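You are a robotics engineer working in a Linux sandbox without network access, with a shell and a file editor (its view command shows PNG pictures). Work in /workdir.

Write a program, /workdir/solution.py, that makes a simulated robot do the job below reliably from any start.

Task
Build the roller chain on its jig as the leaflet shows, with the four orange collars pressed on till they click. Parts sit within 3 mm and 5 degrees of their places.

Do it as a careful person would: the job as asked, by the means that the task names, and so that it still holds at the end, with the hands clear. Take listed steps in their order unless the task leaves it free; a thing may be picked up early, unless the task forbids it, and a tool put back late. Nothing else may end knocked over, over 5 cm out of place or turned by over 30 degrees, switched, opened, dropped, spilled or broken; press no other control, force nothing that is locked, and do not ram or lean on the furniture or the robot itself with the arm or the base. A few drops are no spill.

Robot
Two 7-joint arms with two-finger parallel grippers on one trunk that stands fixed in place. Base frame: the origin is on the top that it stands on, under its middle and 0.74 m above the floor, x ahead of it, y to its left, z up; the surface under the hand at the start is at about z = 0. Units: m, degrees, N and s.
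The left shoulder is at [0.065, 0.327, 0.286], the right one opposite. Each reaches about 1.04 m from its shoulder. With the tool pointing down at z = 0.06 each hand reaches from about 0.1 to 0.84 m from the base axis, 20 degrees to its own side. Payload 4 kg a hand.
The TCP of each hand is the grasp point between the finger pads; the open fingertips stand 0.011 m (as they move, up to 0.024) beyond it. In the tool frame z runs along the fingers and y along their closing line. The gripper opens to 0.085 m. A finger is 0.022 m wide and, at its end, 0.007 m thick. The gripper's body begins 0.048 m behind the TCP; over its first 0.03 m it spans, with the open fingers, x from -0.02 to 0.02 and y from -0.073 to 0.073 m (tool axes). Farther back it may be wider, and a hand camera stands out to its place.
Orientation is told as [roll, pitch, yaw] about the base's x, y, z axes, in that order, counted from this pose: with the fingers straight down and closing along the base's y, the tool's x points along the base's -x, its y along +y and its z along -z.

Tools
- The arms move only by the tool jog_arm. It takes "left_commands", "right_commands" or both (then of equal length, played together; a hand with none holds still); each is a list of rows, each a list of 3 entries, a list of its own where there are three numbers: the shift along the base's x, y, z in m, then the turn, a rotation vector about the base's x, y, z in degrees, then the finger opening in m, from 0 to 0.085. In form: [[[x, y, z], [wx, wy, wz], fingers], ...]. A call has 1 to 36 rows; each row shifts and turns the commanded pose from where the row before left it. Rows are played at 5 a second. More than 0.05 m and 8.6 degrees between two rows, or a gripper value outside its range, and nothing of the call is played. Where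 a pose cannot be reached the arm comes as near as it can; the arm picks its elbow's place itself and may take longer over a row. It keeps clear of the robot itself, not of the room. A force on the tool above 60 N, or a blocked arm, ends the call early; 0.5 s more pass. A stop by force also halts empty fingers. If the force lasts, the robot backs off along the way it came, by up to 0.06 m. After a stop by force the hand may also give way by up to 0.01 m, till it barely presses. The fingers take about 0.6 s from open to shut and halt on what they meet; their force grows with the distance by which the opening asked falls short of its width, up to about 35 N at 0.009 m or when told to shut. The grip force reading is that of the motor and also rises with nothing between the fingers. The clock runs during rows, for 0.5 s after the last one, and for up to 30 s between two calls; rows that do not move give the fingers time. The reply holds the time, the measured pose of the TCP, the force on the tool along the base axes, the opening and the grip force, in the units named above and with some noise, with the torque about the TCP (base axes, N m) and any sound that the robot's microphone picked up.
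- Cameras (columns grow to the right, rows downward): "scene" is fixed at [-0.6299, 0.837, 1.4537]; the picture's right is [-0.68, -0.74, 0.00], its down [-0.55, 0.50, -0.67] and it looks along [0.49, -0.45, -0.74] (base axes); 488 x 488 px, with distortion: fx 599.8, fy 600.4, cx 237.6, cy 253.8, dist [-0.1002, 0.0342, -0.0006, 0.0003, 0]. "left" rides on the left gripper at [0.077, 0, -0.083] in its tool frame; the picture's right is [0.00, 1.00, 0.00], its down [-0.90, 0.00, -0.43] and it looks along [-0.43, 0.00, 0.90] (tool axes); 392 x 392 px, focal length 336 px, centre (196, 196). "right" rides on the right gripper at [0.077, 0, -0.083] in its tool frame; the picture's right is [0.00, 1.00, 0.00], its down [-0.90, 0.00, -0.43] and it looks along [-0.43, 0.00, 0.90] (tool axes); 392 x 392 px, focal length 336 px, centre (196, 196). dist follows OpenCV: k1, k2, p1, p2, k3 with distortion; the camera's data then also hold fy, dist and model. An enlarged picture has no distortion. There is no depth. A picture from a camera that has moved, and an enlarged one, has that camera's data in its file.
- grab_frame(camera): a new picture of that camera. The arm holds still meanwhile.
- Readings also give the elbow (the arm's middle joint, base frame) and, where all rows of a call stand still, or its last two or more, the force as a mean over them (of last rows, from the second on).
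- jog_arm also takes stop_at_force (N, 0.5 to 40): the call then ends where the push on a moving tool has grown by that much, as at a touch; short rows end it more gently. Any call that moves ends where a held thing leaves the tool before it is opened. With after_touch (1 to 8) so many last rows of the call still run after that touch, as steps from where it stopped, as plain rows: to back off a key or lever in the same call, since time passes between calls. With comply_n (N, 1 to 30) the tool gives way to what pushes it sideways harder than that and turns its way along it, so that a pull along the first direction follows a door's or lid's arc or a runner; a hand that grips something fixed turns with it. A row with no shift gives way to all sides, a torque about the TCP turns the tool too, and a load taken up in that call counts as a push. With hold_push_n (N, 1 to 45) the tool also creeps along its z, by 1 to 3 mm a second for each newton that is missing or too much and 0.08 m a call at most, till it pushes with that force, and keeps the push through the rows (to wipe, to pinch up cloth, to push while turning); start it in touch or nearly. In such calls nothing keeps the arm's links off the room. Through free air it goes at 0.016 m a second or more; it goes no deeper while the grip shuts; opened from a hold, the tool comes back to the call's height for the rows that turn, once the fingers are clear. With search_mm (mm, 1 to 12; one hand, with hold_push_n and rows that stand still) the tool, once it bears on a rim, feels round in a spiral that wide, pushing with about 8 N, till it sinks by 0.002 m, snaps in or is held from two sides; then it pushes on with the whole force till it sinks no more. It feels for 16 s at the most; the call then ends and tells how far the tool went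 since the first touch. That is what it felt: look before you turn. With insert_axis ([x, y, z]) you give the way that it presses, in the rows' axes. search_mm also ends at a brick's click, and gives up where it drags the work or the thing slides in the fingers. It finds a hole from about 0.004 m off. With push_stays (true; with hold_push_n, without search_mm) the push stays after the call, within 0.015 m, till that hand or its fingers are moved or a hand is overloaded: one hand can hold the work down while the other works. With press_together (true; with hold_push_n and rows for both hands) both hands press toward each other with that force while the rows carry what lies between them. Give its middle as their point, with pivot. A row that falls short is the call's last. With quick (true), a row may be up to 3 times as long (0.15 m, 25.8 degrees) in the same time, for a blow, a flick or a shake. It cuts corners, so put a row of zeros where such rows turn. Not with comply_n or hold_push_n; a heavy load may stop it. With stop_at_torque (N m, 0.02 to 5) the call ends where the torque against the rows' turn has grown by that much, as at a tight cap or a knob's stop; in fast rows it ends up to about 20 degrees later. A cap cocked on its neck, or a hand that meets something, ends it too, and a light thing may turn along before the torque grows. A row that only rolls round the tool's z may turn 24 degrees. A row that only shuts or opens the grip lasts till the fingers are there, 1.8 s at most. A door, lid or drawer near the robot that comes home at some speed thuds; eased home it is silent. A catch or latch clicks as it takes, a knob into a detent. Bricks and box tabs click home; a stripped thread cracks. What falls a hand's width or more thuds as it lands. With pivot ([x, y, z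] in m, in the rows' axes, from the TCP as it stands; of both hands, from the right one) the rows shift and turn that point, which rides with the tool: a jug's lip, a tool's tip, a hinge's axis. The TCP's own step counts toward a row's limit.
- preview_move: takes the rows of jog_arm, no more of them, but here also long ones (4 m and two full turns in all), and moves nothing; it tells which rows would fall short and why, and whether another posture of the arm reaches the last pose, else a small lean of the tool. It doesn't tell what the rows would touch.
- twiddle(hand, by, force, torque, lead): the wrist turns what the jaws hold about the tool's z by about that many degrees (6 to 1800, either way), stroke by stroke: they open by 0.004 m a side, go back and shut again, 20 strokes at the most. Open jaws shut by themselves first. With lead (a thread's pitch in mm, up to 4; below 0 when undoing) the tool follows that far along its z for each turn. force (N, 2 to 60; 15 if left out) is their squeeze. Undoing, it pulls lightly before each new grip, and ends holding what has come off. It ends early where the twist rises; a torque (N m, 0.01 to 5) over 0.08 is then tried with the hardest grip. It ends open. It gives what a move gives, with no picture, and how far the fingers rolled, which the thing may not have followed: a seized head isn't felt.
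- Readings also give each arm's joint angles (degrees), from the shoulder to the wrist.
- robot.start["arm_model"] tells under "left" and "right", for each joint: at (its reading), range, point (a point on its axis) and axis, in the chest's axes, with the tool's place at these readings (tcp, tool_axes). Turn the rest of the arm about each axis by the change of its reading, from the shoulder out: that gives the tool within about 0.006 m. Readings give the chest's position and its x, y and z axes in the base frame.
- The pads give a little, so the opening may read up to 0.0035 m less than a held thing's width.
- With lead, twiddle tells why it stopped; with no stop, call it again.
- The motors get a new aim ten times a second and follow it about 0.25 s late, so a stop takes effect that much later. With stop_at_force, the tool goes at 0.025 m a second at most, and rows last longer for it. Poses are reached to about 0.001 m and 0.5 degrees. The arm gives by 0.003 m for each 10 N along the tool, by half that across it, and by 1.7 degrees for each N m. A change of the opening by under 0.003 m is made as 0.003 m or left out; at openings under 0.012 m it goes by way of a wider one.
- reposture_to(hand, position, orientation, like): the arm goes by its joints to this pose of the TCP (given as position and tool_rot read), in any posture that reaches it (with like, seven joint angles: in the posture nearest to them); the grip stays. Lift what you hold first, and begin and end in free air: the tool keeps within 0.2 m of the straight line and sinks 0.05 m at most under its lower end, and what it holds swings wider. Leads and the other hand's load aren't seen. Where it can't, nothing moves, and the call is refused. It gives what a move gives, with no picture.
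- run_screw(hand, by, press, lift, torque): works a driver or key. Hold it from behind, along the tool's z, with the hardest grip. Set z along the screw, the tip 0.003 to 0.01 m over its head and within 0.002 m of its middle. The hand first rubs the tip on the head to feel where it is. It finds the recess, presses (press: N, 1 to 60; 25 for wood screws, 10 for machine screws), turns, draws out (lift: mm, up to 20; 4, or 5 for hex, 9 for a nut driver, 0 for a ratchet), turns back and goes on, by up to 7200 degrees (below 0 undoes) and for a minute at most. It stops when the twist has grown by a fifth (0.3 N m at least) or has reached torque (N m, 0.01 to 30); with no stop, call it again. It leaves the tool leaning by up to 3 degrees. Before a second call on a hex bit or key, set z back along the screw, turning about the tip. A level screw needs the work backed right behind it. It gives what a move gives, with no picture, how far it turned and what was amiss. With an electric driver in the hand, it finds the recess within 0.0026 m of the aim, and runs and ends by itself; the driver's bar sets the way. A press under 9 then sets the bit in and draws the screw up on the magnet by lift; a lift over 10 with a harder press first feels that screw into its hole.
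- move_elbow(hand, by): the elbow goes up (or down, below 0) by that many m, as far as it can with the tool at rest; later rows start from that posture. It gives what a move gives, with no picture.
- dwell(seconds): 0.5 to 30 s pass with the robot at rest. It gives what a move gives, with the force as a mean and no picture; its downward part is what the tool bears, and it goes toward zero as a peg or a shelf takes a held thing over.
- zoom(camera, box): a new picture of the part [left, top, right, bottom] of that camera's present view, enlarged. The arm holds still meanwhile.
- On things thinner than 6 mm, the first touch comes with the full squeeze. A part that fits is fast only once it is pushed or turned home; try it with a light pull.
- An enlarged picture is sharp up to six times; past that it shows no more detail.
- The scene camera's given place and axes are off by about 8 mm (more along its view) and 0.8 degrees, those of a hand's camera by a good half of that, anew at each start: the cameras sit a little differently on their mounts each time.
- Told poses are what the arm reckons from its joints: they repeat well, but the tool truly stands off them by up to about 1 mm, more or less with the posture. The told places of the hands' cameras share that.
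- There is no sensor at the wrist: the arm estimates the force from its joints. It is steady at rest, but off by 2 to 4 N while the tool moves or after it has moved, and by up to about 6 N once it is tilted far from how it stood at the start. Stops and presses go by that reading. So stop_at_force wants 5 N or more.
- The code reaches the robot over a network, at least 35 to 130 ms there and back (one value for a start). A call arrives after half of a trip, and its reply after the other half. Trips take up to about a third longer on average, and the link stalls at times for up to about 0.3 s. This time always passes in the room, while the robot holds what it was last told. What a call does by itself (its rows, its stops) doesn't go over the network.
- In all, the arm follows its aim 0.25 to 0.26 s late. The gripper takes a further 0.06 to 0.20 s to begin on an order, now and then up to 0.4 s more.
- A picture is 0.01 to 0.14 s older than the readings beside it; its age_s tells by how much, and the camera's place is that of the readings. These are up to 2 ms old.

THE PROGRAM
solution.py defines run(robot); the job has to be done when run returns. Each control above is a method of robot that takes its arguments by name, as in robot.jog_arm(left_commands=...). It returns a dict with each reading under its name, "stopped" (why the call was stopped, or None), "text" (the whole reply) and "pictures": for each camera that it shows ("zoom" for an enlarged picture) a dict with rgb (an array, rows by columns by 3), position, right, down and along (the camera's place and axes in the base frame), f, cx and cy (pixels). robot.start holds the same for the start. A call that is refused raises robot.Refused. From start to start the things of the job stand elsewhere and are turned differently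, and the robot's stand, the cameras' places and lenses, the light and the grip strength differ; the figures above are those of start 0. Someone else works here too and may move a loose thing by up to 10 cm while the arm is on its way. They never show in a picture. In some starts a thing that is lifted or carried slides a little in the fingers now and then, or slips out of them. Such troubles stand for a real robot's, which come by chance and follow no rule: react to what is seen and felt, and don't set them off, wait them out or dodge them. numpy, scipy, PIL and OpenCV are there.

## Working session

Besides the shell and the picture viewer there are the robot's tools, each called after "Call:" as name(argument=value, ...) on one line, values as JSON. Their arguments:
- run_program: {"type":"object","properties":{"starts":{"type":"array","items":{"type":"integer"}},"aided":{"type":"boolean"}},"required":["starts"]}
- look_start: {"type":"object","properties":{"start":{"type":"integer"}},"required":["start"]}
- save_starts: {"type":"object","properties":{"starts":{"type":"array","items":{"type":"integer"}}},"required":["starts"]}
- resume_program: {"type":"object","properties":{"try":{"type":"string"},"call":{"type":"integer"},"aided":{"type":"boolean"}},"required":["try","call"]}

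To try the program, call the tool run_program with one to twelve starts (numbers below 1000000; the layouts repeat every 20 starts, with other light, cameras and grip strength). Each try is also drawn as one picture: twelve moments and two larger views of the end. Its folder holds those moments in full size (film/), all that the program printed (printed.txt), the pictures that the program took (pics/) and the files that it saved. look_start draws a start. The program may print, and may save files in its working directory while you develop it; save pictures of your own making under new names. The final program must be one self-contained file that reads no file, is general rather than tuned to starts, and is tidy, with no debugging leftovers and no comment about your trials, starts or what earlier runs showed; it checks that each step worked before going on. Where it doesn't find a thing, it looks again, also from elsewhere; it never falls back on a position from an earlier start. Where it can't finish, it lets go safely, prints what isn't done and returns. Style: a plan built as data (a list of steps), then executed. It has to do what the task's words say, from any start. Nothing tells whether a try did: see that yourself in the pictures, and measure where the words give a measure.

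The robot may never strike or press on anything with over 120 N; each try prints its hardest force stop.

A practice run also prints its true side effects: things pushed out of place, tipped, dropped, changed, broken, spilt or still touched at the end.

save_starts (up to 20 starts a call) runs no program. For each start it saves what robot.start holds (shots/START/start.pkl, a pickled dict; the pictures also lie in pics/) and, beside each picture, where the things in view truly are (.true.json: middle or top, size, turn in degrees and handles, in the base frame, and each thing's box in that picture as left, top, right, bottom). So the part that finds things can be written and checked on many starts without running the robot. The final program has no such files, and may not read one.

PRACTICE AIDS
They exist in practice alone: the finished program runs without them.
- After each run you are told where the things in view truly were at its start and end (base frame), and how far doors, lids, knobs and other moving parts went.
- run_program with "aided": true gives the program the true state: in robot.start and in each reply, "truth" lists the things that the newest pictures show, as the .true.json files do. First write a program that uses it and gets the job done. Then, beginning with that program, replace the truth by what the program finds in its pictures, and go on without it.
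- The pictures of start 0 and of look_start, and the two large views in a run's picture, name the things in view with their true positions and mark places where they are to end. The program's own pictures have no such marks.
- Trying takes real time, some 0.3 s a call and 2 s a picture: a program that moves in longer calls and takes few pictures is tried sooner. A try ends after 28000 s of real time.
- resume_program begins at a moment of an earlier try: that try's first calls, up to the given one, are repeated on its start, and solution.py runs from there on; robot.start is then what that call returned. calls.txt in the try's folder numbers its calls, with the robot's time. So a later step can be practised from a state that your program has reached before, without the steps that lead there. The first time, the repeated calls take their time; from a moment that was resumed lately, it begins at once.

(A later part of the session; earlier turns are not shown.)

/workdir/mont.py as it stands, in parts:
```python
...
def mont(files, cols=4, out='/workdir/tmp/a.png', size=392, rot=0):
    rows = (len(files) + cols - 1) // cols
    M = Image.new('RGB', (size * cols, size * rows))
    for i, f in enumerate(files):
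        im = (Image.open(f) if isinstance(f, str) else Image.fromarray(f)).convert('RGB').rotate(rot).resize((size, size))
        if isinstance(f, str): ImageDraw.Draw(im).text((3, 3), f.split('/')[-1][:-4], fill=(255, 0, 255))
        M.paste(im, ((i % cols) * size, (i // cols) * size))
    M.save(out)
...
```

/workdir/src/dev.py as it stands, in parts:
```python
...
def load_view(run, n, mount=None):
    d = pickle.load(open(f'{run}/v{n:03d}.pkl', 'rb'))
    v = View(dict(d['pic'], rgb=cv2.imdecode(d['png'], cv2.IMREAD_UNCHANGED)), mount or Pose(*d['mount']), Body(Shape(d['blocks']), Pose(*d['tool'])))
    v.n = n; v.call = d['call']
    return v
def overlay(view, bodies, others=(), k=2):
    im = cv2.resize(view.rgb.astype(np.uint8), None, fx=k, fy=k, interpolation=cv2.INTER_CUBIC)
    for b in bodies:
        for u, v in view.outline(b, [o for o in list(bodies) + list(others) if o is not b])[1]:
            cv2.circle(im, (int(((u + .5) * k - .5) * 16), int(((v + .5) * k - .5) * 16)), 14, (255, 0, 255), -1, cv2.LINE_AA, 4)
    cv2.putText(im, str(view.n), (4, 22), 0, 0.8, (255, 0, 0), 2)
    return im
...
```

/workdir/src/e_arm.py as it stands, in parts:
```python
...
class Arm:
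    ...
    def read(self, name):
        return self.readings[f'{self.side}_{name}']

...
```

```bash
cd /workdir && ls -la . src runs && wc -l src/* && cat src/a_head.py src/b_shapes.py
```

```text
.:
total 96
drwxr-xr-x  8 agent agent  4096 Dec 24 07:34 .
drwxr-xr-x 22 root  root   4096 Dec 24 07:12 ..
-rw-r--r--  1 agent agent  1108 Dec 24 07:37 body.py
-rw-r--r--  1 agent agent  2126 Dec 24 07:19 devlib.py
-rw-r--r--  1 agent agent  1906 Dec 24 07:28 k2.py
-rw-r--r--  1 agent agent  1021 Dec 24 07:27 kin.py
-rw-r--r--  1 agent agent  9653 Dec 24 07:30 layouts.json
-rw-r--r--  1 agent agent   661 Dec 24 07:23 mont.py
drwxr-xr-x  2 agent agent  4096 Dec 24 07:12 pics
-rw-r--r--  1 agent agent   862 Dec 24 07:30 plates_near.py
drwxr-xr-x 30 agent agent  4096 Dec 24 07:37 runs
drwxr-xr-x 22 agent agent  4096 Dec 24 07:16 shots
-rw-r--r--  1 agent agent 26251 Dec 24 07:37 solution.py
drwxr-xr-x  2 agent agent  4096 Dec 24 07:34 src
drwxr-xr-x  3 agent agent  4096 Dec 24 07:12 start0
drwxr-xr-x  2 agent agent  4096 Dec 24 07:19 tmp

runs:
total 120
drwxr-xr-x 30 agent agent 4096 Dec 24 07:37 .
drwxr-xr-x  8 agent agent 4096 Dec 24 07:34 ..
drwxr-xr-x  3 agent agent 4096 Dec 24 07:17 002_start1
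drwxr-xr-x  4 agent agent 4096 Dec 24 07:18 003_start1
drwxr-xr-x  4 agent agent 4096 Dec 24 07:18 004_start1
drwxr-xr-x  4 agent agent 4096 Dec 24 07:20 005_start0
drwxr-xr-x  4 agent agent 4096 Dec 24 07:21 005_start1
drwxr-xr-x  4 agent agent 4096 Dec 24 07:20 005_start2
drwxr-xr-x  4 agent agent 4096 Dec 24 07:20 005_start3
drwxr-xr-x  4 agent agent 4096 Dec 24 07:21 005_start4
drwxr-xr-x  4 agent agent 4096 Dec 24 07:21 005_start5
drwxr-xr-x  4 agent agent 4096 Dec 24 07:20 005_start6
drwxr-xr-x  4 agent agent 4096 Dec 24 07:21 005_start7
drwxr-xr-x  4 agent agent 4096 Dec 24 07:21 005_start8
drwxr-xr-x  4 agent agent 4096 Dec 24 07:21 005_start9
drwxr-xr-x  4 agent agent 4096 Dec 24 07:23 006_start10
drwxr-xr-x  4 agent agent 4096 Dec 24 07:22 006_start11
drwxr-xr-x  4 agent agent 4096 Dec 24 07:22 006_start12
drwxr-xr-x  4 agent agent 4096 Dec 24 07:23 006_start13
drwxr-xr-x  4 agent agent 4096 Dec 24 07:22 006_start14
drwxr-xr-x  4 agent agent 4096 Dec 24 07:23 006_start15
drwxr-xr-x  4 agent agent 4096 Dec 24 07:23 006_start16
drwxr-xr-x  4 agent agent 4096 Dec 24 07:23 006_start17
drwxr-xr-x  4 agent agent 4096 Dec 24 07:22 006_start18
drwxr-xr-x  4 agent agent 4096 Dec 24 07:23 006_start19
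drwxr-xr-x  4 agent agent 4096 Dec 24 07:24 007_start0
drwxr-xr-x  4 agent agent 4096 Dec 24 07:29 008_start14
drwxr-xr-x  4 agent agent 4096 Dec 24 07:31 009_start14
drwxr-xr-x  4 agent agent 4096 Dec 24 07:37 010_start11
drwxr-xr-x  4 agent agent 4096 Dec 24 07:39 011_start11

src:
total 40
drwxr-xr-x 2 agent agent 4096 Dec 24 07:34 .
drwxr-xr-x 8 agent agent 4096 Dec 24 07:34 ..
-rw-r--r-- 1 agent agent 2533 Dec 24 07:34 a_head.py
-rw-r--r-- 1 agent agent 4808 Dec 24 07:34 b_shapes.py
-rw-r--r-- 1 agent agent 8094 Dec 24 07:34 d_vision.py
-rw-r--r-- 1 agent agent 2493 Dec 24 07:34 dev.py
-rw-r--r-- 1 agent agent 7215 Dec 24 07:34 e_arm.py
   85 src/a_head.py
  100 src/b_shapes.py
  155 src/d_vision.py
   42 src/dev.py
  154 src/e_arm.py
  536 total
"""Builds the roller chain on its jig: pins, lower plates, inner links, upper plates, collars, pegs.

Parts are found and measured by fitting outline models to the hand cameras' pictures. Every part is
measured before the grip, again in the fingers, and once more in its seat before the next step begins.
Lengths are in m and angles in degrees; the tables of shapes are in mm.
"""
import itertools
import math
from collections import namedtuple

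import cv2
import numpy as np
from scipy.spatial.transform import Rotation

MM = 0.001
UP = np.array([0.0, 0.0, 1.0])


class Trouble(Exception):
    """A move or a check that failed; the step that met it may try again."""


# ---------------------------------------------------------------- geometry

def turn(axis, degrees):
    """Rotation matrix about the axis 'x', 'y' or 'z'."""
    c, s = math.cos(math.radians(degrees)), math.sin(math.radians(degrees))
    return np.array({'x': [[1, 0, 0], [0, c, -s], [0, s, c]],
                     'y': [[c, 0, s], [0, 1, 0], [-s, 0, c]],
                     'z': [[c, -s, 0], [s, c, 0], [0, 0, 1]]}[axis], float)


def unit(v):
    return v / np.maximum(np.linalg.norm(v, axis=-1, keepdims=True), 1e-12)


def heading(v):
    return math.degrees(math.atan2(v[1], v[0]))


def level(yaw):
    """The horizontal unit vector with that heading."""
    return turn('z', yaw)[:, 0]


def wrap(angle, period=360.0):
    return (angle + period / 2) % period - period / 2


def apart(a, b):
    """Horizontal distance."""
    return math.hypot(a[0] - b[0], a[1] - b[1])


class Pose:
    """A rigid placement: rotation matrix R and origin t."""

    def __init__(self, t=(0, 0, 0), R=None):
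        self.t = np.array(t, float)
        self.R = np.eye(3) if R is None else np.array(R, float)

    def __mul__(self, other):
        return Pose(self.t + self.R @ other.t, self.R @ other.R)

    def __call__(self, points):
        return np.asarray(points) @ self.R.T + self.t

    def inverse(self):
        return Pose(-self.R.T @ self.t, self.R.T)

    def shifted(self, by):
        return Pose(self.t + by, self.R)

    def nudged(self, twist, axes):
        """Shifted by twist[:3] and turned about its origin by twist[3:] (radians), both in the given axes."""
        return Pose(self.t + axes @ twist[:3], Rotation.from_rotvec(axes @ twist[3:]).as_matrix() @ self.R)

    @property
    def yaw(self):
        return heading(self.R[:, 0])

    @property
    def tilt(self):
        return math.degrees(math.acos(np.clip(self.R[2, 2], -1, 1)))


# ---------------------------------------------------------------- shapes

def block(z0, z1, r, hx=0.0, hy=0.0, x=0.0, y=0.0):
    """An upright prism on a rectangle of half sizes hx, hy grown by r: a cylinder, a link plate or a box."""
    return np.array([x, y, hx, hy, r, z0, z1]) * MM


def rim(z, r, hx=0.0, hy=0.0, x=0.0):
    """A level edge with the outline of a block."""
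    return block(z, z, r, hx, hy, x)


def rim_points(shape, spacing):
    """Points and tangents along a rim."""
    x, y, hx, hy, r, z, _ = shape
    points, tangents = [], []
    corners = np.array([[hx, hy], [-hx, hy], [-hx, -hy], [hx, -hy]])
    for k in range(4):
        n = max(3, round(r * math.pi / 2 / spacing)) if r else 0
        a = (k + (np.arange(n) + 0.5) / max(n, 1)) * math.pi / 2
        points.append(corners[k] + r * np.c_[np.cos(a), np.sin(a)])
        tangents.append(np.c_[-np.sin(a), np.cos(a)])
        side = corners[(k + 1) % 4] - corners[k]
        n = round(np.linalg.norm(side) / spacing / 2)
        share = (np.arange(n)[:, None] + 0.5) / max(n, 1)
        points.append(corners[k] + r * level(90 * (k + 1))[:2] + share * side)
        tangents.append(np.tile(unit(side), (n, 1)))
    points, tangents = np.vstack(points) + (x, y), np.vstack(tangents)
    return np.c_[points, np.full(len(points), z)], np.c_[tangents, np.zeros(len(points))]


def flank_points(shape, eye, spacing):
    """Points and tangents along the two upright lines where a block's side turns away from the eye."""
    x, y, hx, hy, r, z0, z1 = shape
    corners = np.array([[hx, hy], [-hx, hy], [-hx, -hy], [hx, -hy]]) + (x, y) - eye[:2]
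    reach = np.linalg.norm(corners, axis=1)
    n = int((z1 - z0) / spacing / 1.5)
    if n < 2 or reach.min() < r + 2 * MM:
        return np.zeros((0, 3)), np.zeros((0, 3))
    middle = math.atan2(y - eye[1], x - eye[0])
    bearing = wrap(np.arctan2(corners[:, 1], corners[:, 0]) - middle, 2 * math.pi)
    points = []
    for sign in (1, -1):
        graze = bearing + sign * np.arcsin(r / reach)
        k = np.argmax(sign * graze)
        foot = eye[:2] + math.sqrt(reach[k] ** 2 - r * r) * level(math.degrees(middle + graze[k]))[:2]
        points.append(np.c_[np.tile(foot, (n, 1)), z0 + (np.arange(n) + 0.5) / n * (z1 - z0)])
    return np.vstack(points), np.tile(UP, (2 * n, 1))


class Shape:
    """Solid blocks, and the rims and flanks that show as edges in a picture."""

    def __init__(self, blocks, rims=(), flanks=(), spacing=1.2 * MM):
        self.blocks, self.flanks, self.spacing = list(blocks), list(flanks), spacing
        sampled = [rim_points(shape, spacing) for shape in rims] or [(np.zeros((0, 3)),) * 2]
        self.points, self.tangents = (np.vstack(part) for part in zip(*sampled))
        extents = np.array([[b[0] + s * (b[2] + b[4]), b[1] + s * (b[3] + b[4]), b[5 if s < 0 else 6]]
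                            for b in self.blocks for s in (-1, 1)])
        self.corners = np.array(list(itertools.product(*zip(extents.min(0), extents.max(0)))))
        self.middle, self.size = self.corners.mean(0), np.ptp(self.corners, axis=0)

    def edges(self, eye):
        parts = [(self.points, self.tangents)] + [flank_points(b, eye, self.spacing) for b in self.flanks]
        return tuple(np.vstack(part) for part in zip(*parts))

    def hides(self, points, eye, grow):
        """Which points lie behind the blocks, grown by so much, as seen from the eye."""
        hidden = np.zeros(len(points), bool)
        rays = eye - points
        rays[np.abs(rays) < 1e-9] = 1e-9
        for x, y, hx, hy, r, z0, z1 in self.blocks:
            low = np.array([x - hx - r, y - hy - r, z0]) - grow
            high = np.array([x + hx + r, y + hy + r, z1]) + grow
            a, b = (low - points) / rays, (high - points) / rays
            enter, leave = np.minimum(a, b).max(1).clip(0), np.maximum(a, b).min(1).clip(None, 1)
            k = np.flatnonzero((enter < leave) & ~hidden)
            steps = enter[k, None] + (leave - enter)[k, None] * np.linspace(0.02, 0.98, 9)
            q = np.abs(points[k, None, :2] + steps[..., None] * rays[k, None, :2] - (x, y)) - (hx, hy)
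            depth = np.linalg.norm(q.clip(0), axis=2) + q.max(2).clip(None, 0) - r
            hidden[k] = depth.min(1) < grow
        return hidden


Body = namedtuple('Body', 'shape pose')


def fingertip(opening):
    """How far the fingertips stand beyond the TCP."""
    return 0.024 - 0.057 + math.sqrt(0.057 ** 2 - (opening / 2 - 0.006) ** 2)


def gripper_shape(opening):
    half, tip = opening / 2 / MM, fingertip(opening) / MM
    return Shape([part for s in (1, -1) for part in (
        block(tip - 40, tip, 0, 11, 4, y=s * (half + 4.5)),
        block(tip - 40, tip - 12, 0, 9, 8, y=s * (half + 12)),
        block(-80, tip - 38, 0, 20, 30, y=s * (half + 27)))])
```

```bash
cd /workdir && cat src/d_vision.py src/e_arm.py src/dev.py
```

```text
# ---------------------------------------------------------------- vision

Fit = namedtuple('Fit', 'pose score count')


class View:
    """A hand camera's picture, with the camera's place corrected by its measured mount."""

    def __init__(self, picture, mount, gripper):
        axes = np.column_stack([picture['right'], picture['down'], picture['along']])
        self.told = Pose(picture['position'], Rotation.from_matrix(axes).as_matrix())
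        self.camera = self.told * mount
        self.gripper = gripper
        self.focal, self.centre = picture['f'], np.array([picture['cx'], picture['cy']]) - 0.5
        self.rgb = np.asarray(picture['rgb'], np.float32)
        self.size = self.rgb.shape[0]
        self.smooth = cv2.GaussianBlur(self.tone(self.rgb), (0, 0), 0.8)
        self.fields = {}

    @staticmethod
    def tone(rgb):
        """Brightness scale on which edges count about alike in light and dark parts."""
        return 20 * np.sqrt(rgb + 12)

    def project(self, points):
        local = self.camera.inverse()(points)
        depth = np.maximum(local[..., 2], 1e-3)
        return self.centre + self.focal * local[..., :2] / depth[..., None], depth

    def ray(self, pixels):
        flat = (np.asarray(pixels, float) - self.centre) / self.focal
        return np.concatenate([flat, np.ones_like(flat[..., :1])], axis=-1) @ self.camera.R.T

    def at_height(self, pixels, z):
        ray = self.ray(pixels)
        return self.camera.t + ray * ((z - self.camera.t[2]) / np.minimum(ray[..., 2:], -1e-3))

    def clear(self, points, others=(), margin=3):
        """Which points are in the picture and hidden neither by the fingers nor by the other bodies."""
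        pixels, depth = self.project(points)
        clear = (depth > 0.02) & (pixels.min(1) > margin) & (pixels.max(1) < self.size - 1 - margin)
        for body, grow in [(self.gripper, 1.2 * MM)] + [(other, -0.1 * MM) for other in others]:
            back = body.pose.inverse()
            clear[clear] = ~body.shape.hides(back(points[clear]), back(self.camera.t), grow)
        return clear

    def outline(self, body, others=()):
        """The body's visible edge points: places, pixels, unit normals in the picture, depths."""
        points, tangents = body.shape.edges(body.pose.inverse()(self.camera.t))
        points, tangents = body.pose(points), tangents @ body.pose.R.T
        keep = self.clear(points, [body, *others])
        points, tangents = points[keep], tangents[keep]
        pixels, depth = self.project(points)
        along = unit(self.project(points + 1e-4 * tangents)[0] - pixels)
        return points, pixels, np.c_[-along[:, 1], along[:, 0]], depth

    def sample(self, image, pixels):
        flat = pixels.reshape(len(pixels), -1, 2).astype(np.float32)
        values = cv2.remap(image, flat[..., 0], flat[..., 1], cv2.INTER_LINEAR, borderMode=cv2.BORDER_REPLICATE)
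        return values.reshape(*pixels.shape[:-1], -1)

    def edge_offsets(self, pixels, normals, width):
        """For each point, the offset in pixels to the likeliest edge along its normal, and that edge's weight."""
        reach = math.ceil(width) + 2
        steps = np.arange(-reach, reach + 1.0)
        tangents = np.c_[normals[:, 1], -normals[:, 0]]
        line = pixels[:, None] + steps[:, None] * normals[:, None]
        profile = sum(self.sample(self.smooth, line + k * tangents[:, None]) for k in (-1.5, 0, 1.5)) / 3
        slope = np.linalg.norm(profile[:, 2:] - profile[:, :-2], axis=2) / 2
        before, here, after = slope[:, :-2], slope[:, 1:-1], slope[:, 2:]
        steps = steps[2:-2]
        merit = np.sqrt(here) * ((here >= before) & (here > after)) * np.exp(-(steps / width) ** 2)
        rows, best = np.arange(len(pixels)), merit.argmax(1)
        a, b, c = before[rows, best], here[rows, best], after[rows, best]
        offsets = steps[best] + (0.5 * (a - c) / np.minimum(a - 2 * b + c, -1e-6)).clip(-0.5, 0.5)
        return offsets, (merit.max(1) > 0) * b ** 2 / (b ** 2 + 4.0 ** 2)

    def field(self, shrink):
        """Edge directions as doubled angles, of length up to 1, in the picture shrunk by a whole factor."""
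        if shrink not in self.fields:
            side = self.size // shrink
            small = cv2.resize(self.smooth[:side * shrink, :side * shrink], (side, side), interpolation=cv2.INTER_AREA)
            dx, dy = (cv2.Sobel(small, cv2.CV_32F, *order, scale=1 / 8) for order in ((1, 0), (0, 1)))
            xx, yy, xy = (dx * dx).sum(2), (dy * dy).sum(2), (dx * dy).sum(2)
            field = np.dstack([xx - yy, 2 * xy]) / (xx + yy + 5.0 ** 2)[..., None]
            self.fields[shrink] = cv2.GaussianBlur(field, (0, 0), 0.6)
        return self.fields[shrink]


def sweep(view, shape, poses, reach, others=(), slide=UP):
    """Tries the poses at all shifts up to reach, square to slide; returns (merit, pose) of each, best first."""
    found = []
    for pose in poses:
        points, pixels, normals, depth = view.outline(Body(shape, pose), others)
        if len(points) < 12:
            continue
        scale = view.focal / depth.mean()
        shrink = max(1, round(scale * 0.6 * MM))
        span = math.ceil(reach * scale / shrink)
        field = np.pad(view.field(shrink), ((span + 1,) * 2, (span + 1,) * 2, (0, 0)))
        cells = np.round((pixels + 0.5) / shrink - 0.5).astype(int) + 1
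        doubled = np.c_[normals[:, 0] ** 2 - normals[:, 1] ** 2, 2 * normals[:, 0] * normals[:, 1]].astype(np.float32)
        some = slice(None, None, 1 + len(points) // 160)
        merit = sum(field[v:v + 2 * span + 1, u:u + 2 * span + 1] @ d for (u, v), d in zip(cells[some], doubled[some]))
        v, u = np.unravel_index(merit.argmax(), merit.shape)
        middle = points.mean(0)
        ray = view.ray(view.project(middle)[0] + shrink * np.array([u - span, v - span]))
        moved = view.camera.t + ray * ((middle - view.camera.t) @ slide / (ray @ slide))
        found.append((merit.max() / (len(cells[some]) + 8), pose.shifted(moved - middle)))
    return sorted(found, key=lambda item: -item[0])


def edge_equations(view, body, others, width):
    """One equation for each edge point: place, its pull per m of shift, offset in m, weight and agreement."""
    points, pixels, normals, depth = view.outline(body, others)
    if len(points) == 0:
        return points, points, depth, depth, depth
    scale = view.focal / depth
    window = max(1.8, width * scale.mean())
    offsets, strength = view.edge_offsets(pixels, normals, window)
    slant = (normals * (pixels - view.centre)).sum(1) / view.focal
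    pull = np.c_[normals, -slant] @ view.camera.R.T
    weight = strength / (1 + (offsets / (0.45 * window)) ** 2) ** 2
    agreement = strength * (np.abs(offsets) < np.maximum(0.9, 0.25 * MM * scale))
    return points, pull, offsets / scale, weight, agreement


def twist_rows(points, pull, origin, axes):
    return np.c_[pull @ axes, np.cross(points - origin, pull) @ axes]


def spread(shift, angle):
    """How far a pose is expected to be off: three shifts in mm and three turns in degrees."""
    return np.r_[np.array(shift) * MM, np.radians(angle)]


EDGE_NOISE = 0.25 * MM
WIDTHS = (1.5 * MM, 1.0 * MM, 0.7 * MM, 0.5 * MM, 0.35 * MM, 0.35 * MM)
STANDING = spread((10, 10, 0.4), (0.1, 0.1, 10))


def refine(views, shape, pose, sigma=STANDING, others=(), axes=np.eye(3), widths=WIDTHS):
    """Fits a shape's edges to the pictures' edges; the score is the share of them that was found."""
    total, agreement = np.zeros(6), []
    for width in widths:
        parts = [edge_equations(view, Body(shape, pose), others, width) for view in views]
        points, pull, offset, weight, agreement = (np.concatenate(part) for part in zip(*parts))
        rows = twist_rows(points, pull, pose.t, axes)
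        weighted = rows.T * weight / EDGE_NOISE ** 2
        step = np.linalg.solve(weighted @ rows + np.diag(sigma ** -2), weighted @ offset - total / sigma ** 2)
        total += step
        pose = pose.nudged(step, axes)
    return Fit(pose, sum(agreement) / (len(agreement) + 5), len(agreement))


# ---------------------------------------------------------------- arms

SHOULDERS = {'left': np.array([0.06, 0.33, 0.286]), 'right': np.array([0.06, -0.33, 0.286])}
UPPER_ARM, FOREARM, HAND = 0.4208, 0.3144, 0.3095
NEAREST, FARTHEST = 0.252, 0.712
FINGERS_DOWN = np.diag([-1.0, 1.0, -1.0])
CAMERA_ON_TOOL = Pose((0.077, 0, -0.083), turn('y', -25.5) @ turn('z', 90))
WIDE_OPEN = 0.085


class Aim(namedtuple('Aim', 'position yaw lean')):
    """A tool pose whose closing line is level. With a positive lean the camera is on the high side."""

    @property
    def pose(self):
        return Pose(self.position, turn('z', self.yaw) @ turn('y', self.lean) @ FINGERS_DOWN)

    def shifted(self, by):
        return self._replace(position=self.position + by)

    def at_height(self, z):
        return self.shifted((z - self.position[2]) * UP)


def wrist_offset(side, pose):
    return pose.t - HAND * pose.R[:, 2] - SHOULDERS[side]


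def joint_angles(side, pose):
    """The posture with the elbow straight up that reaches a tool pose."""
    wrist = wrist_offset(side, pose)
    span = np.linalg.norm(wrist)

    def corner(a, b, across):
        return math.degrees(math.acos(np.clip((a * a + b * b - across * across) / (2 * a * b), -1, 1)))

    elbow = 180 - corner(UPPER_ARM, FOREARM, span)
    shoulder = 90 - math.degrees(math.asin(wrist[2] / span)) - corner(UPPER_ARM, span, FOREARM)
    rest = (turn('z', heading(wrist)) @ turn('y', shoulder + elbow)).T @ pose.R @ turn('z', 180)
    sign = 1 if side == 'left' else -1
    return [-sign * heading(wrist), shoulder, 0.0, elbow, sign * heading(rest[:, 2]),
            Pose(R=rest).tilt, sign * heading((-rest[2, 0], rest[2, 1]))]


def strain(side, aim):
    """How awkward a pose is for an arm, in the same measure as degrees of lean; infinite if out of reach."""
    pose = aim.pose
    wrist = wrist_offset(side, pose)
    span = np.linalg.norm(wrist)
    if not NEAREST <= span <= FARTHEST:
        return math.inf
    joints = joint_angles(side, pose)
    hand = pose(np.array([[0, 0.06, -0.06], [0, -0.06, -0.06], [0.085, 0, -0.085], [0, 0, -0.15], [0, 0, -HAND]]))
    own, other = SHOULDERS[side], SHOULDERS['right' if side == 'left' else 'left']
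    over_mast = own + wrist * np.clip(-own[1] / (wrist[1] or 1e-9), 0, 1)
    margins = [(min(apart(p, own) for p in hand) - 0.072) / 0.03,
               (min(apart(p, other) for p in hand) - 0.16) / 0.04,
               (min(apart(p, (0, 0)) for p in [*hand, over_mast]) - 0.10) / 0.04,
               (span - NEAREST) / 0.025, (FARTHEST - span) / 0.05, (108 - abs(joints[0])) / 10,
               (joints[5] - 12) / 15, (112 - joints[5]) / 10, (160 - abs(joints[6])) / 35]
    return math.inf if min(margins) < 0 else 8 * sum(max(0, 1 - margin) ** 2 for margin in margins)


class Arm:
    """One arm with its gripper and camera. Both arms share the newest readings."""

    def __init__(self, robot, readings, side):
        self.robot, self.readings, self.side = robot, readings, side
        self.grip = WIDE_OPEN
        self.mount = Pose()

    def read(self, name):
        return self.readings[f'{self.side}_{name}']

    def note(self, reply):
        self.readings.update((key, value) for key, value in reply.items() if key != 'pictures')
        return reply

    @property
    def pose(self):
        turned = Rotation.from_euler('xyz', self.read('tool_rot'), degrees=True).as_matrix()
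        return Pose(self.read('position'), turned @ FINGERS_DOWN)

    @property
    def aim(self):
        """The present pose; its yaw counts whole turns the way the last joint does."""
        _, lean, yaw = self.read('tool_rot')
        roll = self.read('joint angles')[6] * (1 if self.side == 'left' else -1)
        rough = heading(wrist_offset(self.side, self.pose)) - 180 - roll
        return Aim(self.pose.t, rough + wrap(yaw - rough), lean)

    def unwound(self, aim):
        """The same pose, with the yaw at which the last joint is within its range."""
        roll = joint_angles(self.side, aim.pose)[6] * (1 if self.side == 'left' else -1)
        rough = heading(wrist_offset(self.side, aim.pose)) - 180 - roll
        return aim._replace(yaw=rough + wrap(aim.yaw - rough))

    def path(self, start, goal, step, swing=7.5):
        """Poses from start to goal, bent round the zone that is too near the shoulder and the last joint's stop."""
        distance = np.linalg.norm(goal.position - start.position)
        count = max(1, math.ceil(max(distance / step, math.hypot(goal.yaw - start.yaw, goal.lean - start.lean) / swing)))
        aims = []
        for share in np.arange(1, count) / count:
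            aim = Aim(*(a + share * (b - a) for a, b in zip(start, goal)))
            wrist = wrist_offset(self.side, aim.pose)
            lacking = math.sqrt(max(0, (NEAREST - 0.003) ** 2 - wrist[2] ** 2)) - math.hypot(*wrist[:2])
            aim = aim.shifted(max(0, lacking) * level(heading(wrist)))
            if distance > 0.1:
                aim = aim._replace(yaw=np.clip(aim.yaw, heading(wrist) - 355, heading(wrist) - 5))
            aims.append(aim)
        return aims + [goal]

    def rows(self, aims, split=True):
        rows, last = [], self.pose
        for aim in aims:
            pose = aim.pose
            shift, twist = pose.t - last.t, Rotation.from_matrix(pose.R @ last.R.T).as_rotvec(degrees=True)
            parts = 1 + int(max(np.linalg.norm(shift) / 0.048, np.linalg.norm(twist) / 8.4)) if split else 1
            rows += [[(shift / parts).tolist(), (twist / parts).tolist(), self.grip]] * parts
            last = pose
        return rows

    def jog(self, rows, **options):
        return self.note(self.robot.jog_arm(**{f'{self.side}_commands': rows}, **options))

    def move(self, goal, step=0.04, **options):
        """Goes to the goal; returns the reply of the call that ended the move."""
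        rows = self.rows(self.path(self.aim, goal, step))
        for first in range(0, len(rows), 36):
            reply = self.jog(rows[first:first + 36], **options)
            if reply['stopped']:
                break
        return reply

        self.grip = float(opening)
        still = [[0, 0, 0], [0, 0, 0], self.grip]
        return self.jog([still] * 2)

    def look(self, points=None, margin=0.0):
        """A new picture, enlarged to hold the points with a margin round them if points are given."""
        if points is None:
            picture = self.robot.grab_frame(camera=self.side)['pictures'][self.side]
        else:
            local = (self.pose * CAMERA_ON_TOOL * self.mount).inverse()(points)
            depth = local[:, 2:].clip(0.03)
            pixels, border = 196 + 336 * local[:, :2] / depth, 336 * margin / depth
            low, high = (pixels - border).min(0).clip(0, 392), (pixels + border).max(0).clip(0, 392)
            side = int(np.clip((high - low).max(), 72, 392))
            left, top = (int(v) for v in np.clip((low + high - side) / 2, 0, 392 - side))
            picture = self.robot.zoom(camera=self.side, box=[left, top, left + side, top + side])['pictures']['zoom']
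        return View(picture, self.mount, Body(gripper_shape(self.read('opening')), self.pose))


# ================= development hooks =================
import pickle, os, sys, time
np.set_printoptions(precision=4, suppress=True, linewidth=160)
_LOG = open('log.txt', 'w') if os.environ.get('OFFLINE') is None else sys.stdout
_N = {'call': 0, 'view': 0, 'clock': 0}
def log(*a):
    print(f"[{_N['call']:4d} {_N['clock']:6.1f}]", *a, file=_LOG); _LOG.flush()
def mm(v): return np.round(np.array(v) * 1000, 2).tolist()
class Spy:
    def __init__(s, robot): s.r = robot; s.start = robot.start; s.Refused = robot.Refused; s.truth = robot.start.get('truth')
    def __getattr__(s, name):
        def call(**kw):
            _N['call'] += 1
            r = getattr(s.r, name)(**kw)
            _N['clock'] = r.get('clock', _N['clock'])
            if r.get('truth'): s.truth = r['truth']
            extra = [l for l in r['text'].split('\n') if not l.startswith(('left_', 'right_', 'left joints', 'right joints', 'chest', 'clock', 'every row', 'pictures'))]
            if name not in ('zoom', 'grab_frame') and (extra or r['stopped']): log('   >', name, r['stopped'], '|', ' / '.join(extra)[:400])
            return r
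        return call
_view_init = View.__init__
def _spy_view(self, picture, mount, gripper):
    _view_init(self, picture, mount, gripper)
    self.n = _N['view']; _N['view'] += 1
    if os.environ.get('OFFLINE') is None:
        ok, png = cv2.imencode('.png', np.asarray(picture['rgb']))
        pickle.dump(dict(pic={k: v for k, v in picture.items() if k != 'rgb'}, png=png, mount=(mount.t, mount.R), tool=(gripper.pose.t, gripper.pose.R), blocks=gripper.shape.blocks, call=_N['call']), open(f'v{self.n:03d}.pkl', 'wb'))
View.__init__ = _spy_view
def load_view(run, n, mount=None):
    d = pickle.load(open(f'{run}/v{n:03d}.pkl', 'rb'))
    v = View(dict(d['pic'], rgb=cv2.imdecode(d['png'], cv2.IMREAD_UNCHANGED)), mount or Pose(*d['mount']), Body(Shape(d['blocks']), Pose(*d['tool'])))
    v.n = n; v.call = d['call']
    return v
def overlay(view, bodies, others=(), k=2):
    im = cv2.resize(view.rgb.astype(np.uint8), None, fx=k, fy=k, interpolation=cv2.INTER_CUBIC)
    for b in bodies:
        for u, v in view.outline(b, [o for o in list(bodies) + list(others) if o is not b])[1]:
            cv2.circle(im, (int(((u + .5) * k - .5) * 16), int(((v + .5) * k - .5) * 16)), 14, (255, 0, 255), -1, cv2.LINE_AA, 4)
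    cv2.putText(im, str(view.n), (4, 22), 0, 0.8, (255, 0, 0), 2)
    return im
def things(truth, name): return [t for t in truth if t['name'] == name]
```

```bash
cd /workdir && cat body.py mont.py devlib.py && ls runs/010_start11 | head -80 && python3 -c "
import pickle
info,truth=pickle.load(open('runs/010_start11/info.pkl','rb'))
for i in info: print(i)
for t in truth: print(t)
"; ls start0/pics
```

```text
def run(robot):
    robot = Spy(robot)
    rd = dict(robot.start); a = Arm(robot, rd, 'right')
    a.move(a.unwound(Aim(np.array([0.33, -0.1, 0.15]), -90, 0)))
    p0 = a.pose.t.copy(); cmd = np.zeros(3)
    def t(tag, rows, n=1):
        out = []
        for k in range(n):
            for rr in rows:
                a.jog([[list(map(float, r)), [0, 0, 0], 0.085] for r in rr]); cmd[:] += np.sum(rr, axis=0)
                out.append(' '.join('%.1f' % v for v in (a.pose.t - p0 - cmd) * 1000))
        log(tag, ' | '.join(out), rd['right_tool_rot'])
    def dw(n):
        out = []
        for k in range(n):
            a.note(robot.dwell(seconds=0.5)); out.append(' '.join('%.1f' % v for v in (a.pose.t - p0 - cmd) * 1000))
        log('dwell', ' | '.join(out))
    dw(4)
    t('zero', [[[0, 0, 0]]], 6)
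    t('x+0.3', [[[0.0003, 0, 0]]], 10)
    dw(3)
    t('y+1', [[[0, 0.001, 0]]], 10)
    t('big', [[[0, 0.03, 0]] * 2, [[0, -0.03, 0]] * 2], 5)
    dw(3)
    t('big+rest', [[[0, 0.03, 0]] * 2 + [[0, 0, 0]] * 4, [[0, -0.03, 0]] * 2 + [[0, 0, 0]] * 4], 4)
    t('z-1.5x5', [[[0, 0, -0.0015]] * 5], 8)
import sys
from PIL import Image, ImageDraw
def mont(files, cols=4, out='/workdir/tmp/a.png', size=392, rot=0):
    rows = (len(files) + cols - 1) // cols
    M = Image.new('RGB', (size * cols, size * rows))
    for i, f in enumerate(files):
        im = (Image.open(f) if isinstance(f, str) else Image.fromarray(f)).convert('RGB').rotate(rot).resize((size, size))
        if isinstance(f, str): ImageDraw.Draw(im).text((3, 3), f.split('/')[-1][:-4], fill=(255, 0, 255))
        M.paste(im, ((i % cols) * size, (i // cols) * size))
    M.save(out)
if __name__ == '__main__':
    mont(sys.argv[4:], int(sys.argv[1]), size=int(sys.argv[2]), rot=int(sys.argv[3]))
import numpy as np, pickle, math
from PIL import Image
from scipy.spatial.transform import Rotation as Rot
R0 = np.diag([-1.0, 1.0, -1.0])
def rot_of(rpy): return Rot.from_euler('xyz', rpy, degrees=True)
class Dev:
    def __init__(s, robot):
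        s.r = robot; s.st = dict(robot.start); s.grip = {h: min(0.085, s.st[h + '_opening']) for h in ('left', 'right')}
        s.log = []
    def up(s, r):
        for k, v in r.items():
            if k != 'pictures': s.st[k] = v
        return r
    def pos(s, h): return np.array(s.st[h + '_position'])
    def rot(s, h): return rot_of(s.st[h + '_tool_rot'])
    def jog(s, h, rows, **kw):
        rows = [[list(map(float, a)), list(map(float, b)), float(c)] for a, b, c in rows]
        r = s.up(s.r.jog_arm(**{h + '_commands': rows}, **kw)); s.grip[h] = rows[-1][2]
        if r['stopped']: print('STOP', r['stopped'])
        return r
    def go(s, h, p, rpy, grip=None, step=0.04, **kw):
        if grip is None: grip = s.grip[h]
        d = np.array(p) - s.pos(h); w = (rot_of(rpy) * s.rot(h).inv()).as_rotvec(degrees=True)
        n = max(1, int(math.ceil(max(np.linalg.norm(d) / step, np.linalg.norm(w) / 8))))
        return s.jog(h, [[d / n, w / n, grip]] * n, **kw)
    def pic(s, cam, name, box=None):
        r = s.r.zoom(camera=cam, box=[int(b) for b in box]) if box is not None else s.r.grab_frame(camera=cam)
        p = dict(r['pictures']['zoom' if box is not None else cam])
        if cam != 'scene': p['tcp'] = s.pos(cam); p['rpy'] = s.st[cam + '_tool_rot']; p['opening'] = s.st[cam + '_opening']
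        p['truth'] = r.get('truth'); p['text'] = r['text']
        pickle.dump(p, open(name + '.pkl', 'wb')); Image.fromarray(p['rgb']).save(name + '.png')
        return p
    def show(s, h, tag=''):
        print(tag, 't=%.1f' % s.st['clock'], *[f"{k}={s.st[h + '_' + k]}" for k in ('position', 'tool_rot', 'contact_force', 'opening', 'grasp_force', 'joint angles')], s.st.get(h + " joints allow a turn about the tool's z of"))
def things(truth, name):
    if isinstance(truth, dict): truth = truth['things']
    return [t for t in truth if t['name'] == name]
calls.txt
film
film.png
info.pkl
log.txt
pics
printed.txt
solution.py
v000.pkl
v001.pkl
v002.pkl
v003.pkl
v004.pkl
v005.pkl
v006.pkl
v007.pkl
v008.pkl
v009.pkl
v010.pkl
v011.pkl
v012.pkl
v013.pkl
v014.pkl
v015.pkl
v016.pkl
v017.pkl
v018.pkl
v019.pkl
v020.pkl
v021.pkl
v022.pkl
v023.pkl
v024.pkl
v025.pkl
v026.pkl
v027.pkl
v028.pkl
v029.pkl
v030.pkl
v031.pkl
v032.pkl
v033.pkl
v034.pkl
v035.pkl
v036.pkl
v037.pkl
v038.pkl
v039.pkl
v040.pkl
v041.pkl
v042.pkl
v043.pkl
v044.pkl
v045.pkl
v046.pkl
v047.pkl
(0, 'left', 'pin', [np.float64(0.363), np.float64(0.363), np.float64(0.034)])
(1, 'left', 'pintop', [np.float64(0.363), np.float64(0.363), np.float64(0.056)])
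(2, 'left', 'collar', [np.float64(0.308), np.float64(0.361), np.float64(0.015)])
(3, 'left', 'peg', [np.float64(0.423), np.float64(0.373), np.float64(0.052000000000000005)])
(4, 'left', 'pin', [np.float64(0.363), np.float64(0.363), np.float64(0.034)])
(5, 'left', 'pintop', [np.float64(0.363), np.float64(0.363), np.float64(0.056)])
(6, 'left', 'collar', [np.float64(0.308), np.float64(0.361), np.float64(0.015)])
(7, 'left', 'peg', [np.float64(0.423), np.float64(0.373), np.float64(0.052000000000000005)])
(8, 'left', 'pin', [np.float64(0.363), np.float64(0.363), np.float64(0.034)])
(9, 'left', 'pintop', [np.float64(0.363), np.float64(0.363), np.float64(0.056)])
(10, 'left', 'collar', [np.float64(0.308), np.float64(0.361), np.float64(0.015)])
(11, 'left', 'peg', [np.float64(0.423), np.float64(0.373), np.float64(0.052000000000000005)])
(12, 'left', 'jig', [np.float64(0.27), np.float64(0.12), np.float64(0.0215)])
(13, 'left', 'post', [np.float64(0.27), np.float64(0.145), np.float64(0.024)])
(14, 'left', 'spike', [np.float64(0.27), np.float64(0.095), np.float64(0.019)])
(15, 'left', 'jig', [np.float64(0.27), np.float64(0.12), np.float64(0.0215)])
(16, 'left', 'post', [np.float64(0.27), np.float64(0.145), np.float64(0.024)])
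(17, 'left', 'spike', [np.float64(0.27), np.float64(0.095), np.float64(0.019)])
(18, 'left', 'jig', [np.float64(0.27), np.float64(0.12), np.float64(0.0215)])
(19, 'left', 'post', [np.float64(0.27), np.float64(0.145), np.float64(0.024)])
(20, 'left', 'spike', [np.float64(0.27), np.float64(0.095), np.float64(0.019)])
(21, 'left', 'jig', [np.float64(0.27), np.float64(0.12), np.float64(0.0215)])
(22, 'left', 'jig', [np.float64(0.27), np.float64(0.12), np.float64(0.0215)])
(23, 'left', 'jig', [np.float64(0.27), np.float64(0.12), np.float64(0.0215)])
(24, 'left', 'jig', [np.float64(0.27), np.float64(0.12), np.float64(0.0215)])
(25, 'left', 'post', [np.float64(0.27), np.float64(0.145), np.float64(0.024)])
(26, 'left', 'spike', [np.float64(0.27), np.float64(0.095), np.float64(0.019)])
(27, 'right', 'jig', [np.float64(0.27), np.float64(-0.07999999999999999), np.float64(0.0215)])
(28, 'right', 'post', [np.float64(0.27), np.float64(-0.105), np.float64(0.024)])
(29, 'right', 'spike', [np.float64(0.27), np.float64(-0.05499999999999999), np.float64(0.019)])
(30, 'right', 'jig', [np.float64(0.27), np.float64(-0.07999999999999999), np.float64(0.0215)])
(31, 'right', 'post', [np.float64(0.27), np.float64(-0.105), np.float64(0.024)])
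(32, 'right', 'spike', [np.float64(0.27), np.float64(-0.05499999999999999), np.float64(0.019)])
(33, 'right', 'jig', [np.float64(0.27), np.float64(-0.07999999999999999), np.float64(0.0215)])
(34, 'right', 'post', [np.float64(0.27), np.float64(-0.105), np.float64(0.024)])
(35, 'right', 'spike', [np.float64(0.27), np.float64(-0.05499999999999999), np.float64(0.019)])
(36, 'right', 'jig', [np.float64(0.27), np.float64(-0.07999999999999999), np.float64(0.0215)])
(37, 'right', 'jig', [np.float64(0.27), np.float64(-0.07999999999999999), np.float64(0.0215)])
(38, 'right', 'jig', [np.float64(0.27), np.float64(-0.07999999999999999), np.float64(0.0215)])
(39, 'right', 'jig', [np.float64(0.27), np.float64(-0.07999999999999999), np.float64(0.0215)])
(40, 'right', 'post', [np.float64(0.27), np.float64(-0.105), np.float64(0.024)])
(41, 'right', 'spike', [np.float64(0.27), np.float64(-0.05499999999999999), np.float64(0.019)])
(42, 'right', 'link', [np.float64(0.379), np.float64(-0.383), np.float64(0.015)])
(43, 'right', 'plate', [np.float64(0.288), np.float64(-0.251), np.float64(0.022)])
(44, 'right', 'link', [np.float64(0.379), np.float64(-0.383), np.float64(0.015)])
(45, 'right', 'plate', [np.float64(0.288), np.float64(-0.251), np.float64(0.022)])
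(46, 'right', 'link', [np.float64(0.379), np.float64(-0.383), np.float64(0.015)])
(47, 'right', 'plate', [np.float64(0.288), np.float64(-0.251), np.float64(0.022)])
{'name': 'chain jig', 'centre': [0.27, 0.02, 0.019], 'size': [0.32, 0.064, 0.039], 'yaw': -90.0, 'tilt': 0, 'foot_top_z': [0.0, 0.039]}
{'name': 'chain pin', 'centre': [0.362, 0.415, 0.034], 'size': [0.019, 0.019, 0.048], 'yaw': -88.0, 'tilt': 0, 'foot_top_z': [0.01, 0.058]}
{'name': 'chain pin', 'centre': [0.363, 0.363, 0.034], 'size': [0.019, 0.019, 0.048], 'yaw': -18.0, 'tilt': 0, 'foot_top_z': [0.01, 0.058]}
{'name': 'chain pin', 'centre': [0.364, 0.311, 0.034], 'size': [0.019, 0.019, 0.048], 'yaw': 52.0, 'tilt': 0, 'foot_top_z': [0.01, 0.058]}
{'name': 'chain pin', 'centre': [0.366, 0.259, 0.034], 'size': [0.019, 0.019, 0.048], 'yaw': 122.0, 'tilt': 0, 'foot_top_z': [0.01, 0.058]}
{'name': 'carrier peg', 'centre': [0.423, 0.373, 0.04], 'size': [0.015, 0.015, 0.053], 'yaw': 92.0, 'tilt': 0, 'foot_top_z': [0.013, 0.066]}
{'name': 'carrier peg', 'centre': [0.425, 0.304, 0.04], 'size': [0.015, 0.015, 0.053], 'yaw': 92.0, 'tilt': 0, 'foot_top_z': [0.013, 0.066]}
{'name': 'outer plate', 'centre': [0.231, -0.234, 0.022], 'size': [0.078, 0.028, 0.004], 'yaw': -107.0, 'tilt': 0, 'foot_top_z': [0.02, 0.024]}
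{'name': 'outer plate', 'centre': [0.197, -0.341, 0.022], 'size': [0.078, 0.028, 0.004], 'yaw': -107.0, 'tilt': 0, 'foot_top_z': [0.02, 0.024]}
{'name': 'outer plate', 'centre': [0.288, -0.251, 0.022], 'size': [0.078, 0.028, 0.004], 'yaw': -107.0, 'tilt': 0, 'foot_top_z': [0.02, 0.024]}
{'name': 'outer plate', 'centre': [0.255, -0.358, 0.022], 'size': [0.078, 0.028, 0.004], 'yaw': -107.0, 'tilt': 0, 'foot_top_z': [0.02, 0.024]}
{'name': 'inner link', 'centre': [0.412, -0.158, 0.015], 'size': [0.078, 0.028, 0.031], 'yaw': -69.0, 'tilt': 0, 'foot_top_z': [0.0, 0.031]}
{'name': 'inner link', 'centre': [0.379, -0.383, 0.015], 'size': [0.078, 0.028, 0.031], 'yaw': -107.0, 'tilt': 0, 'foot_top_z': [0.0, 0.031]}
{'name': 'inner link', 'centre': [0.501, -0.248, 0.015], 'size': [0.078, 0.028, 0.031], 'yaw': -116.0, 'tilt': 0, 'foot_top_z': [0.0, 0.031]}
{'name': 'snap collar', 'centre': [0.307, 0.413, 0.015], 'size': [0.02, 0.02, 0.009], 'yaw': 92.0, 'tilt': 0, 'foot_top_z': [0.01, 0.019]}
{'name': 'snap collar', 'centre': [0.308, 0.361, 0.015], 'size': [0.02, 0.02, 0.009], 'yaw': 92.0, 'tilt': 0, 'foot_top_z': [0.01, 0.019]}
000_left.json
000_left.png
000_right.json
000_right.png
000_scene.json
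000_scene.png
```

View /workdir/start0/pics/000_scene.png

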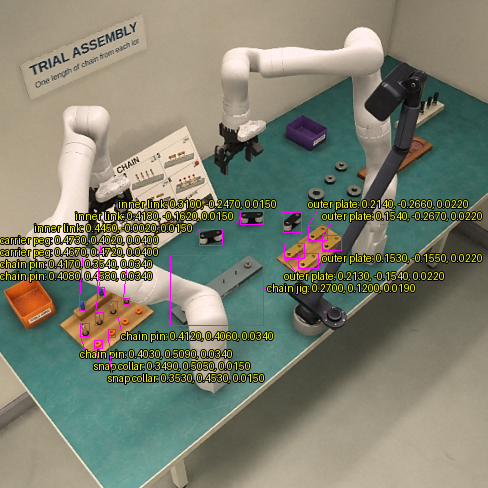

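```bash
cd /workdir && cat > off.py <<'E'
import os
os.environ['OFFLINE']='1'
import glob
src=''.join(open(f).read() for f in sorted(glob.glob('/workdir/src/[a-y]_*.py')))+open('/workdir/src/dev.py').read()
exec(compile(src,'all','exec'),globals())
from mont import mont
E
python3 - <<'E'
exec(open('off.py').read())
ims=[overlay(load_view('runs/010_start11',n),[],k=1) for n in list(range(12))]
mont(ims,4)
ims=[overlay(load_view('runs/010_start11',n),[],k=1) for n in [12,13,14,15,16,17,24,25,26,42,43,44,45,46,47,40]]
mont(ims,4,out='tmp/b.png')
E
```

```text
(no output)
```

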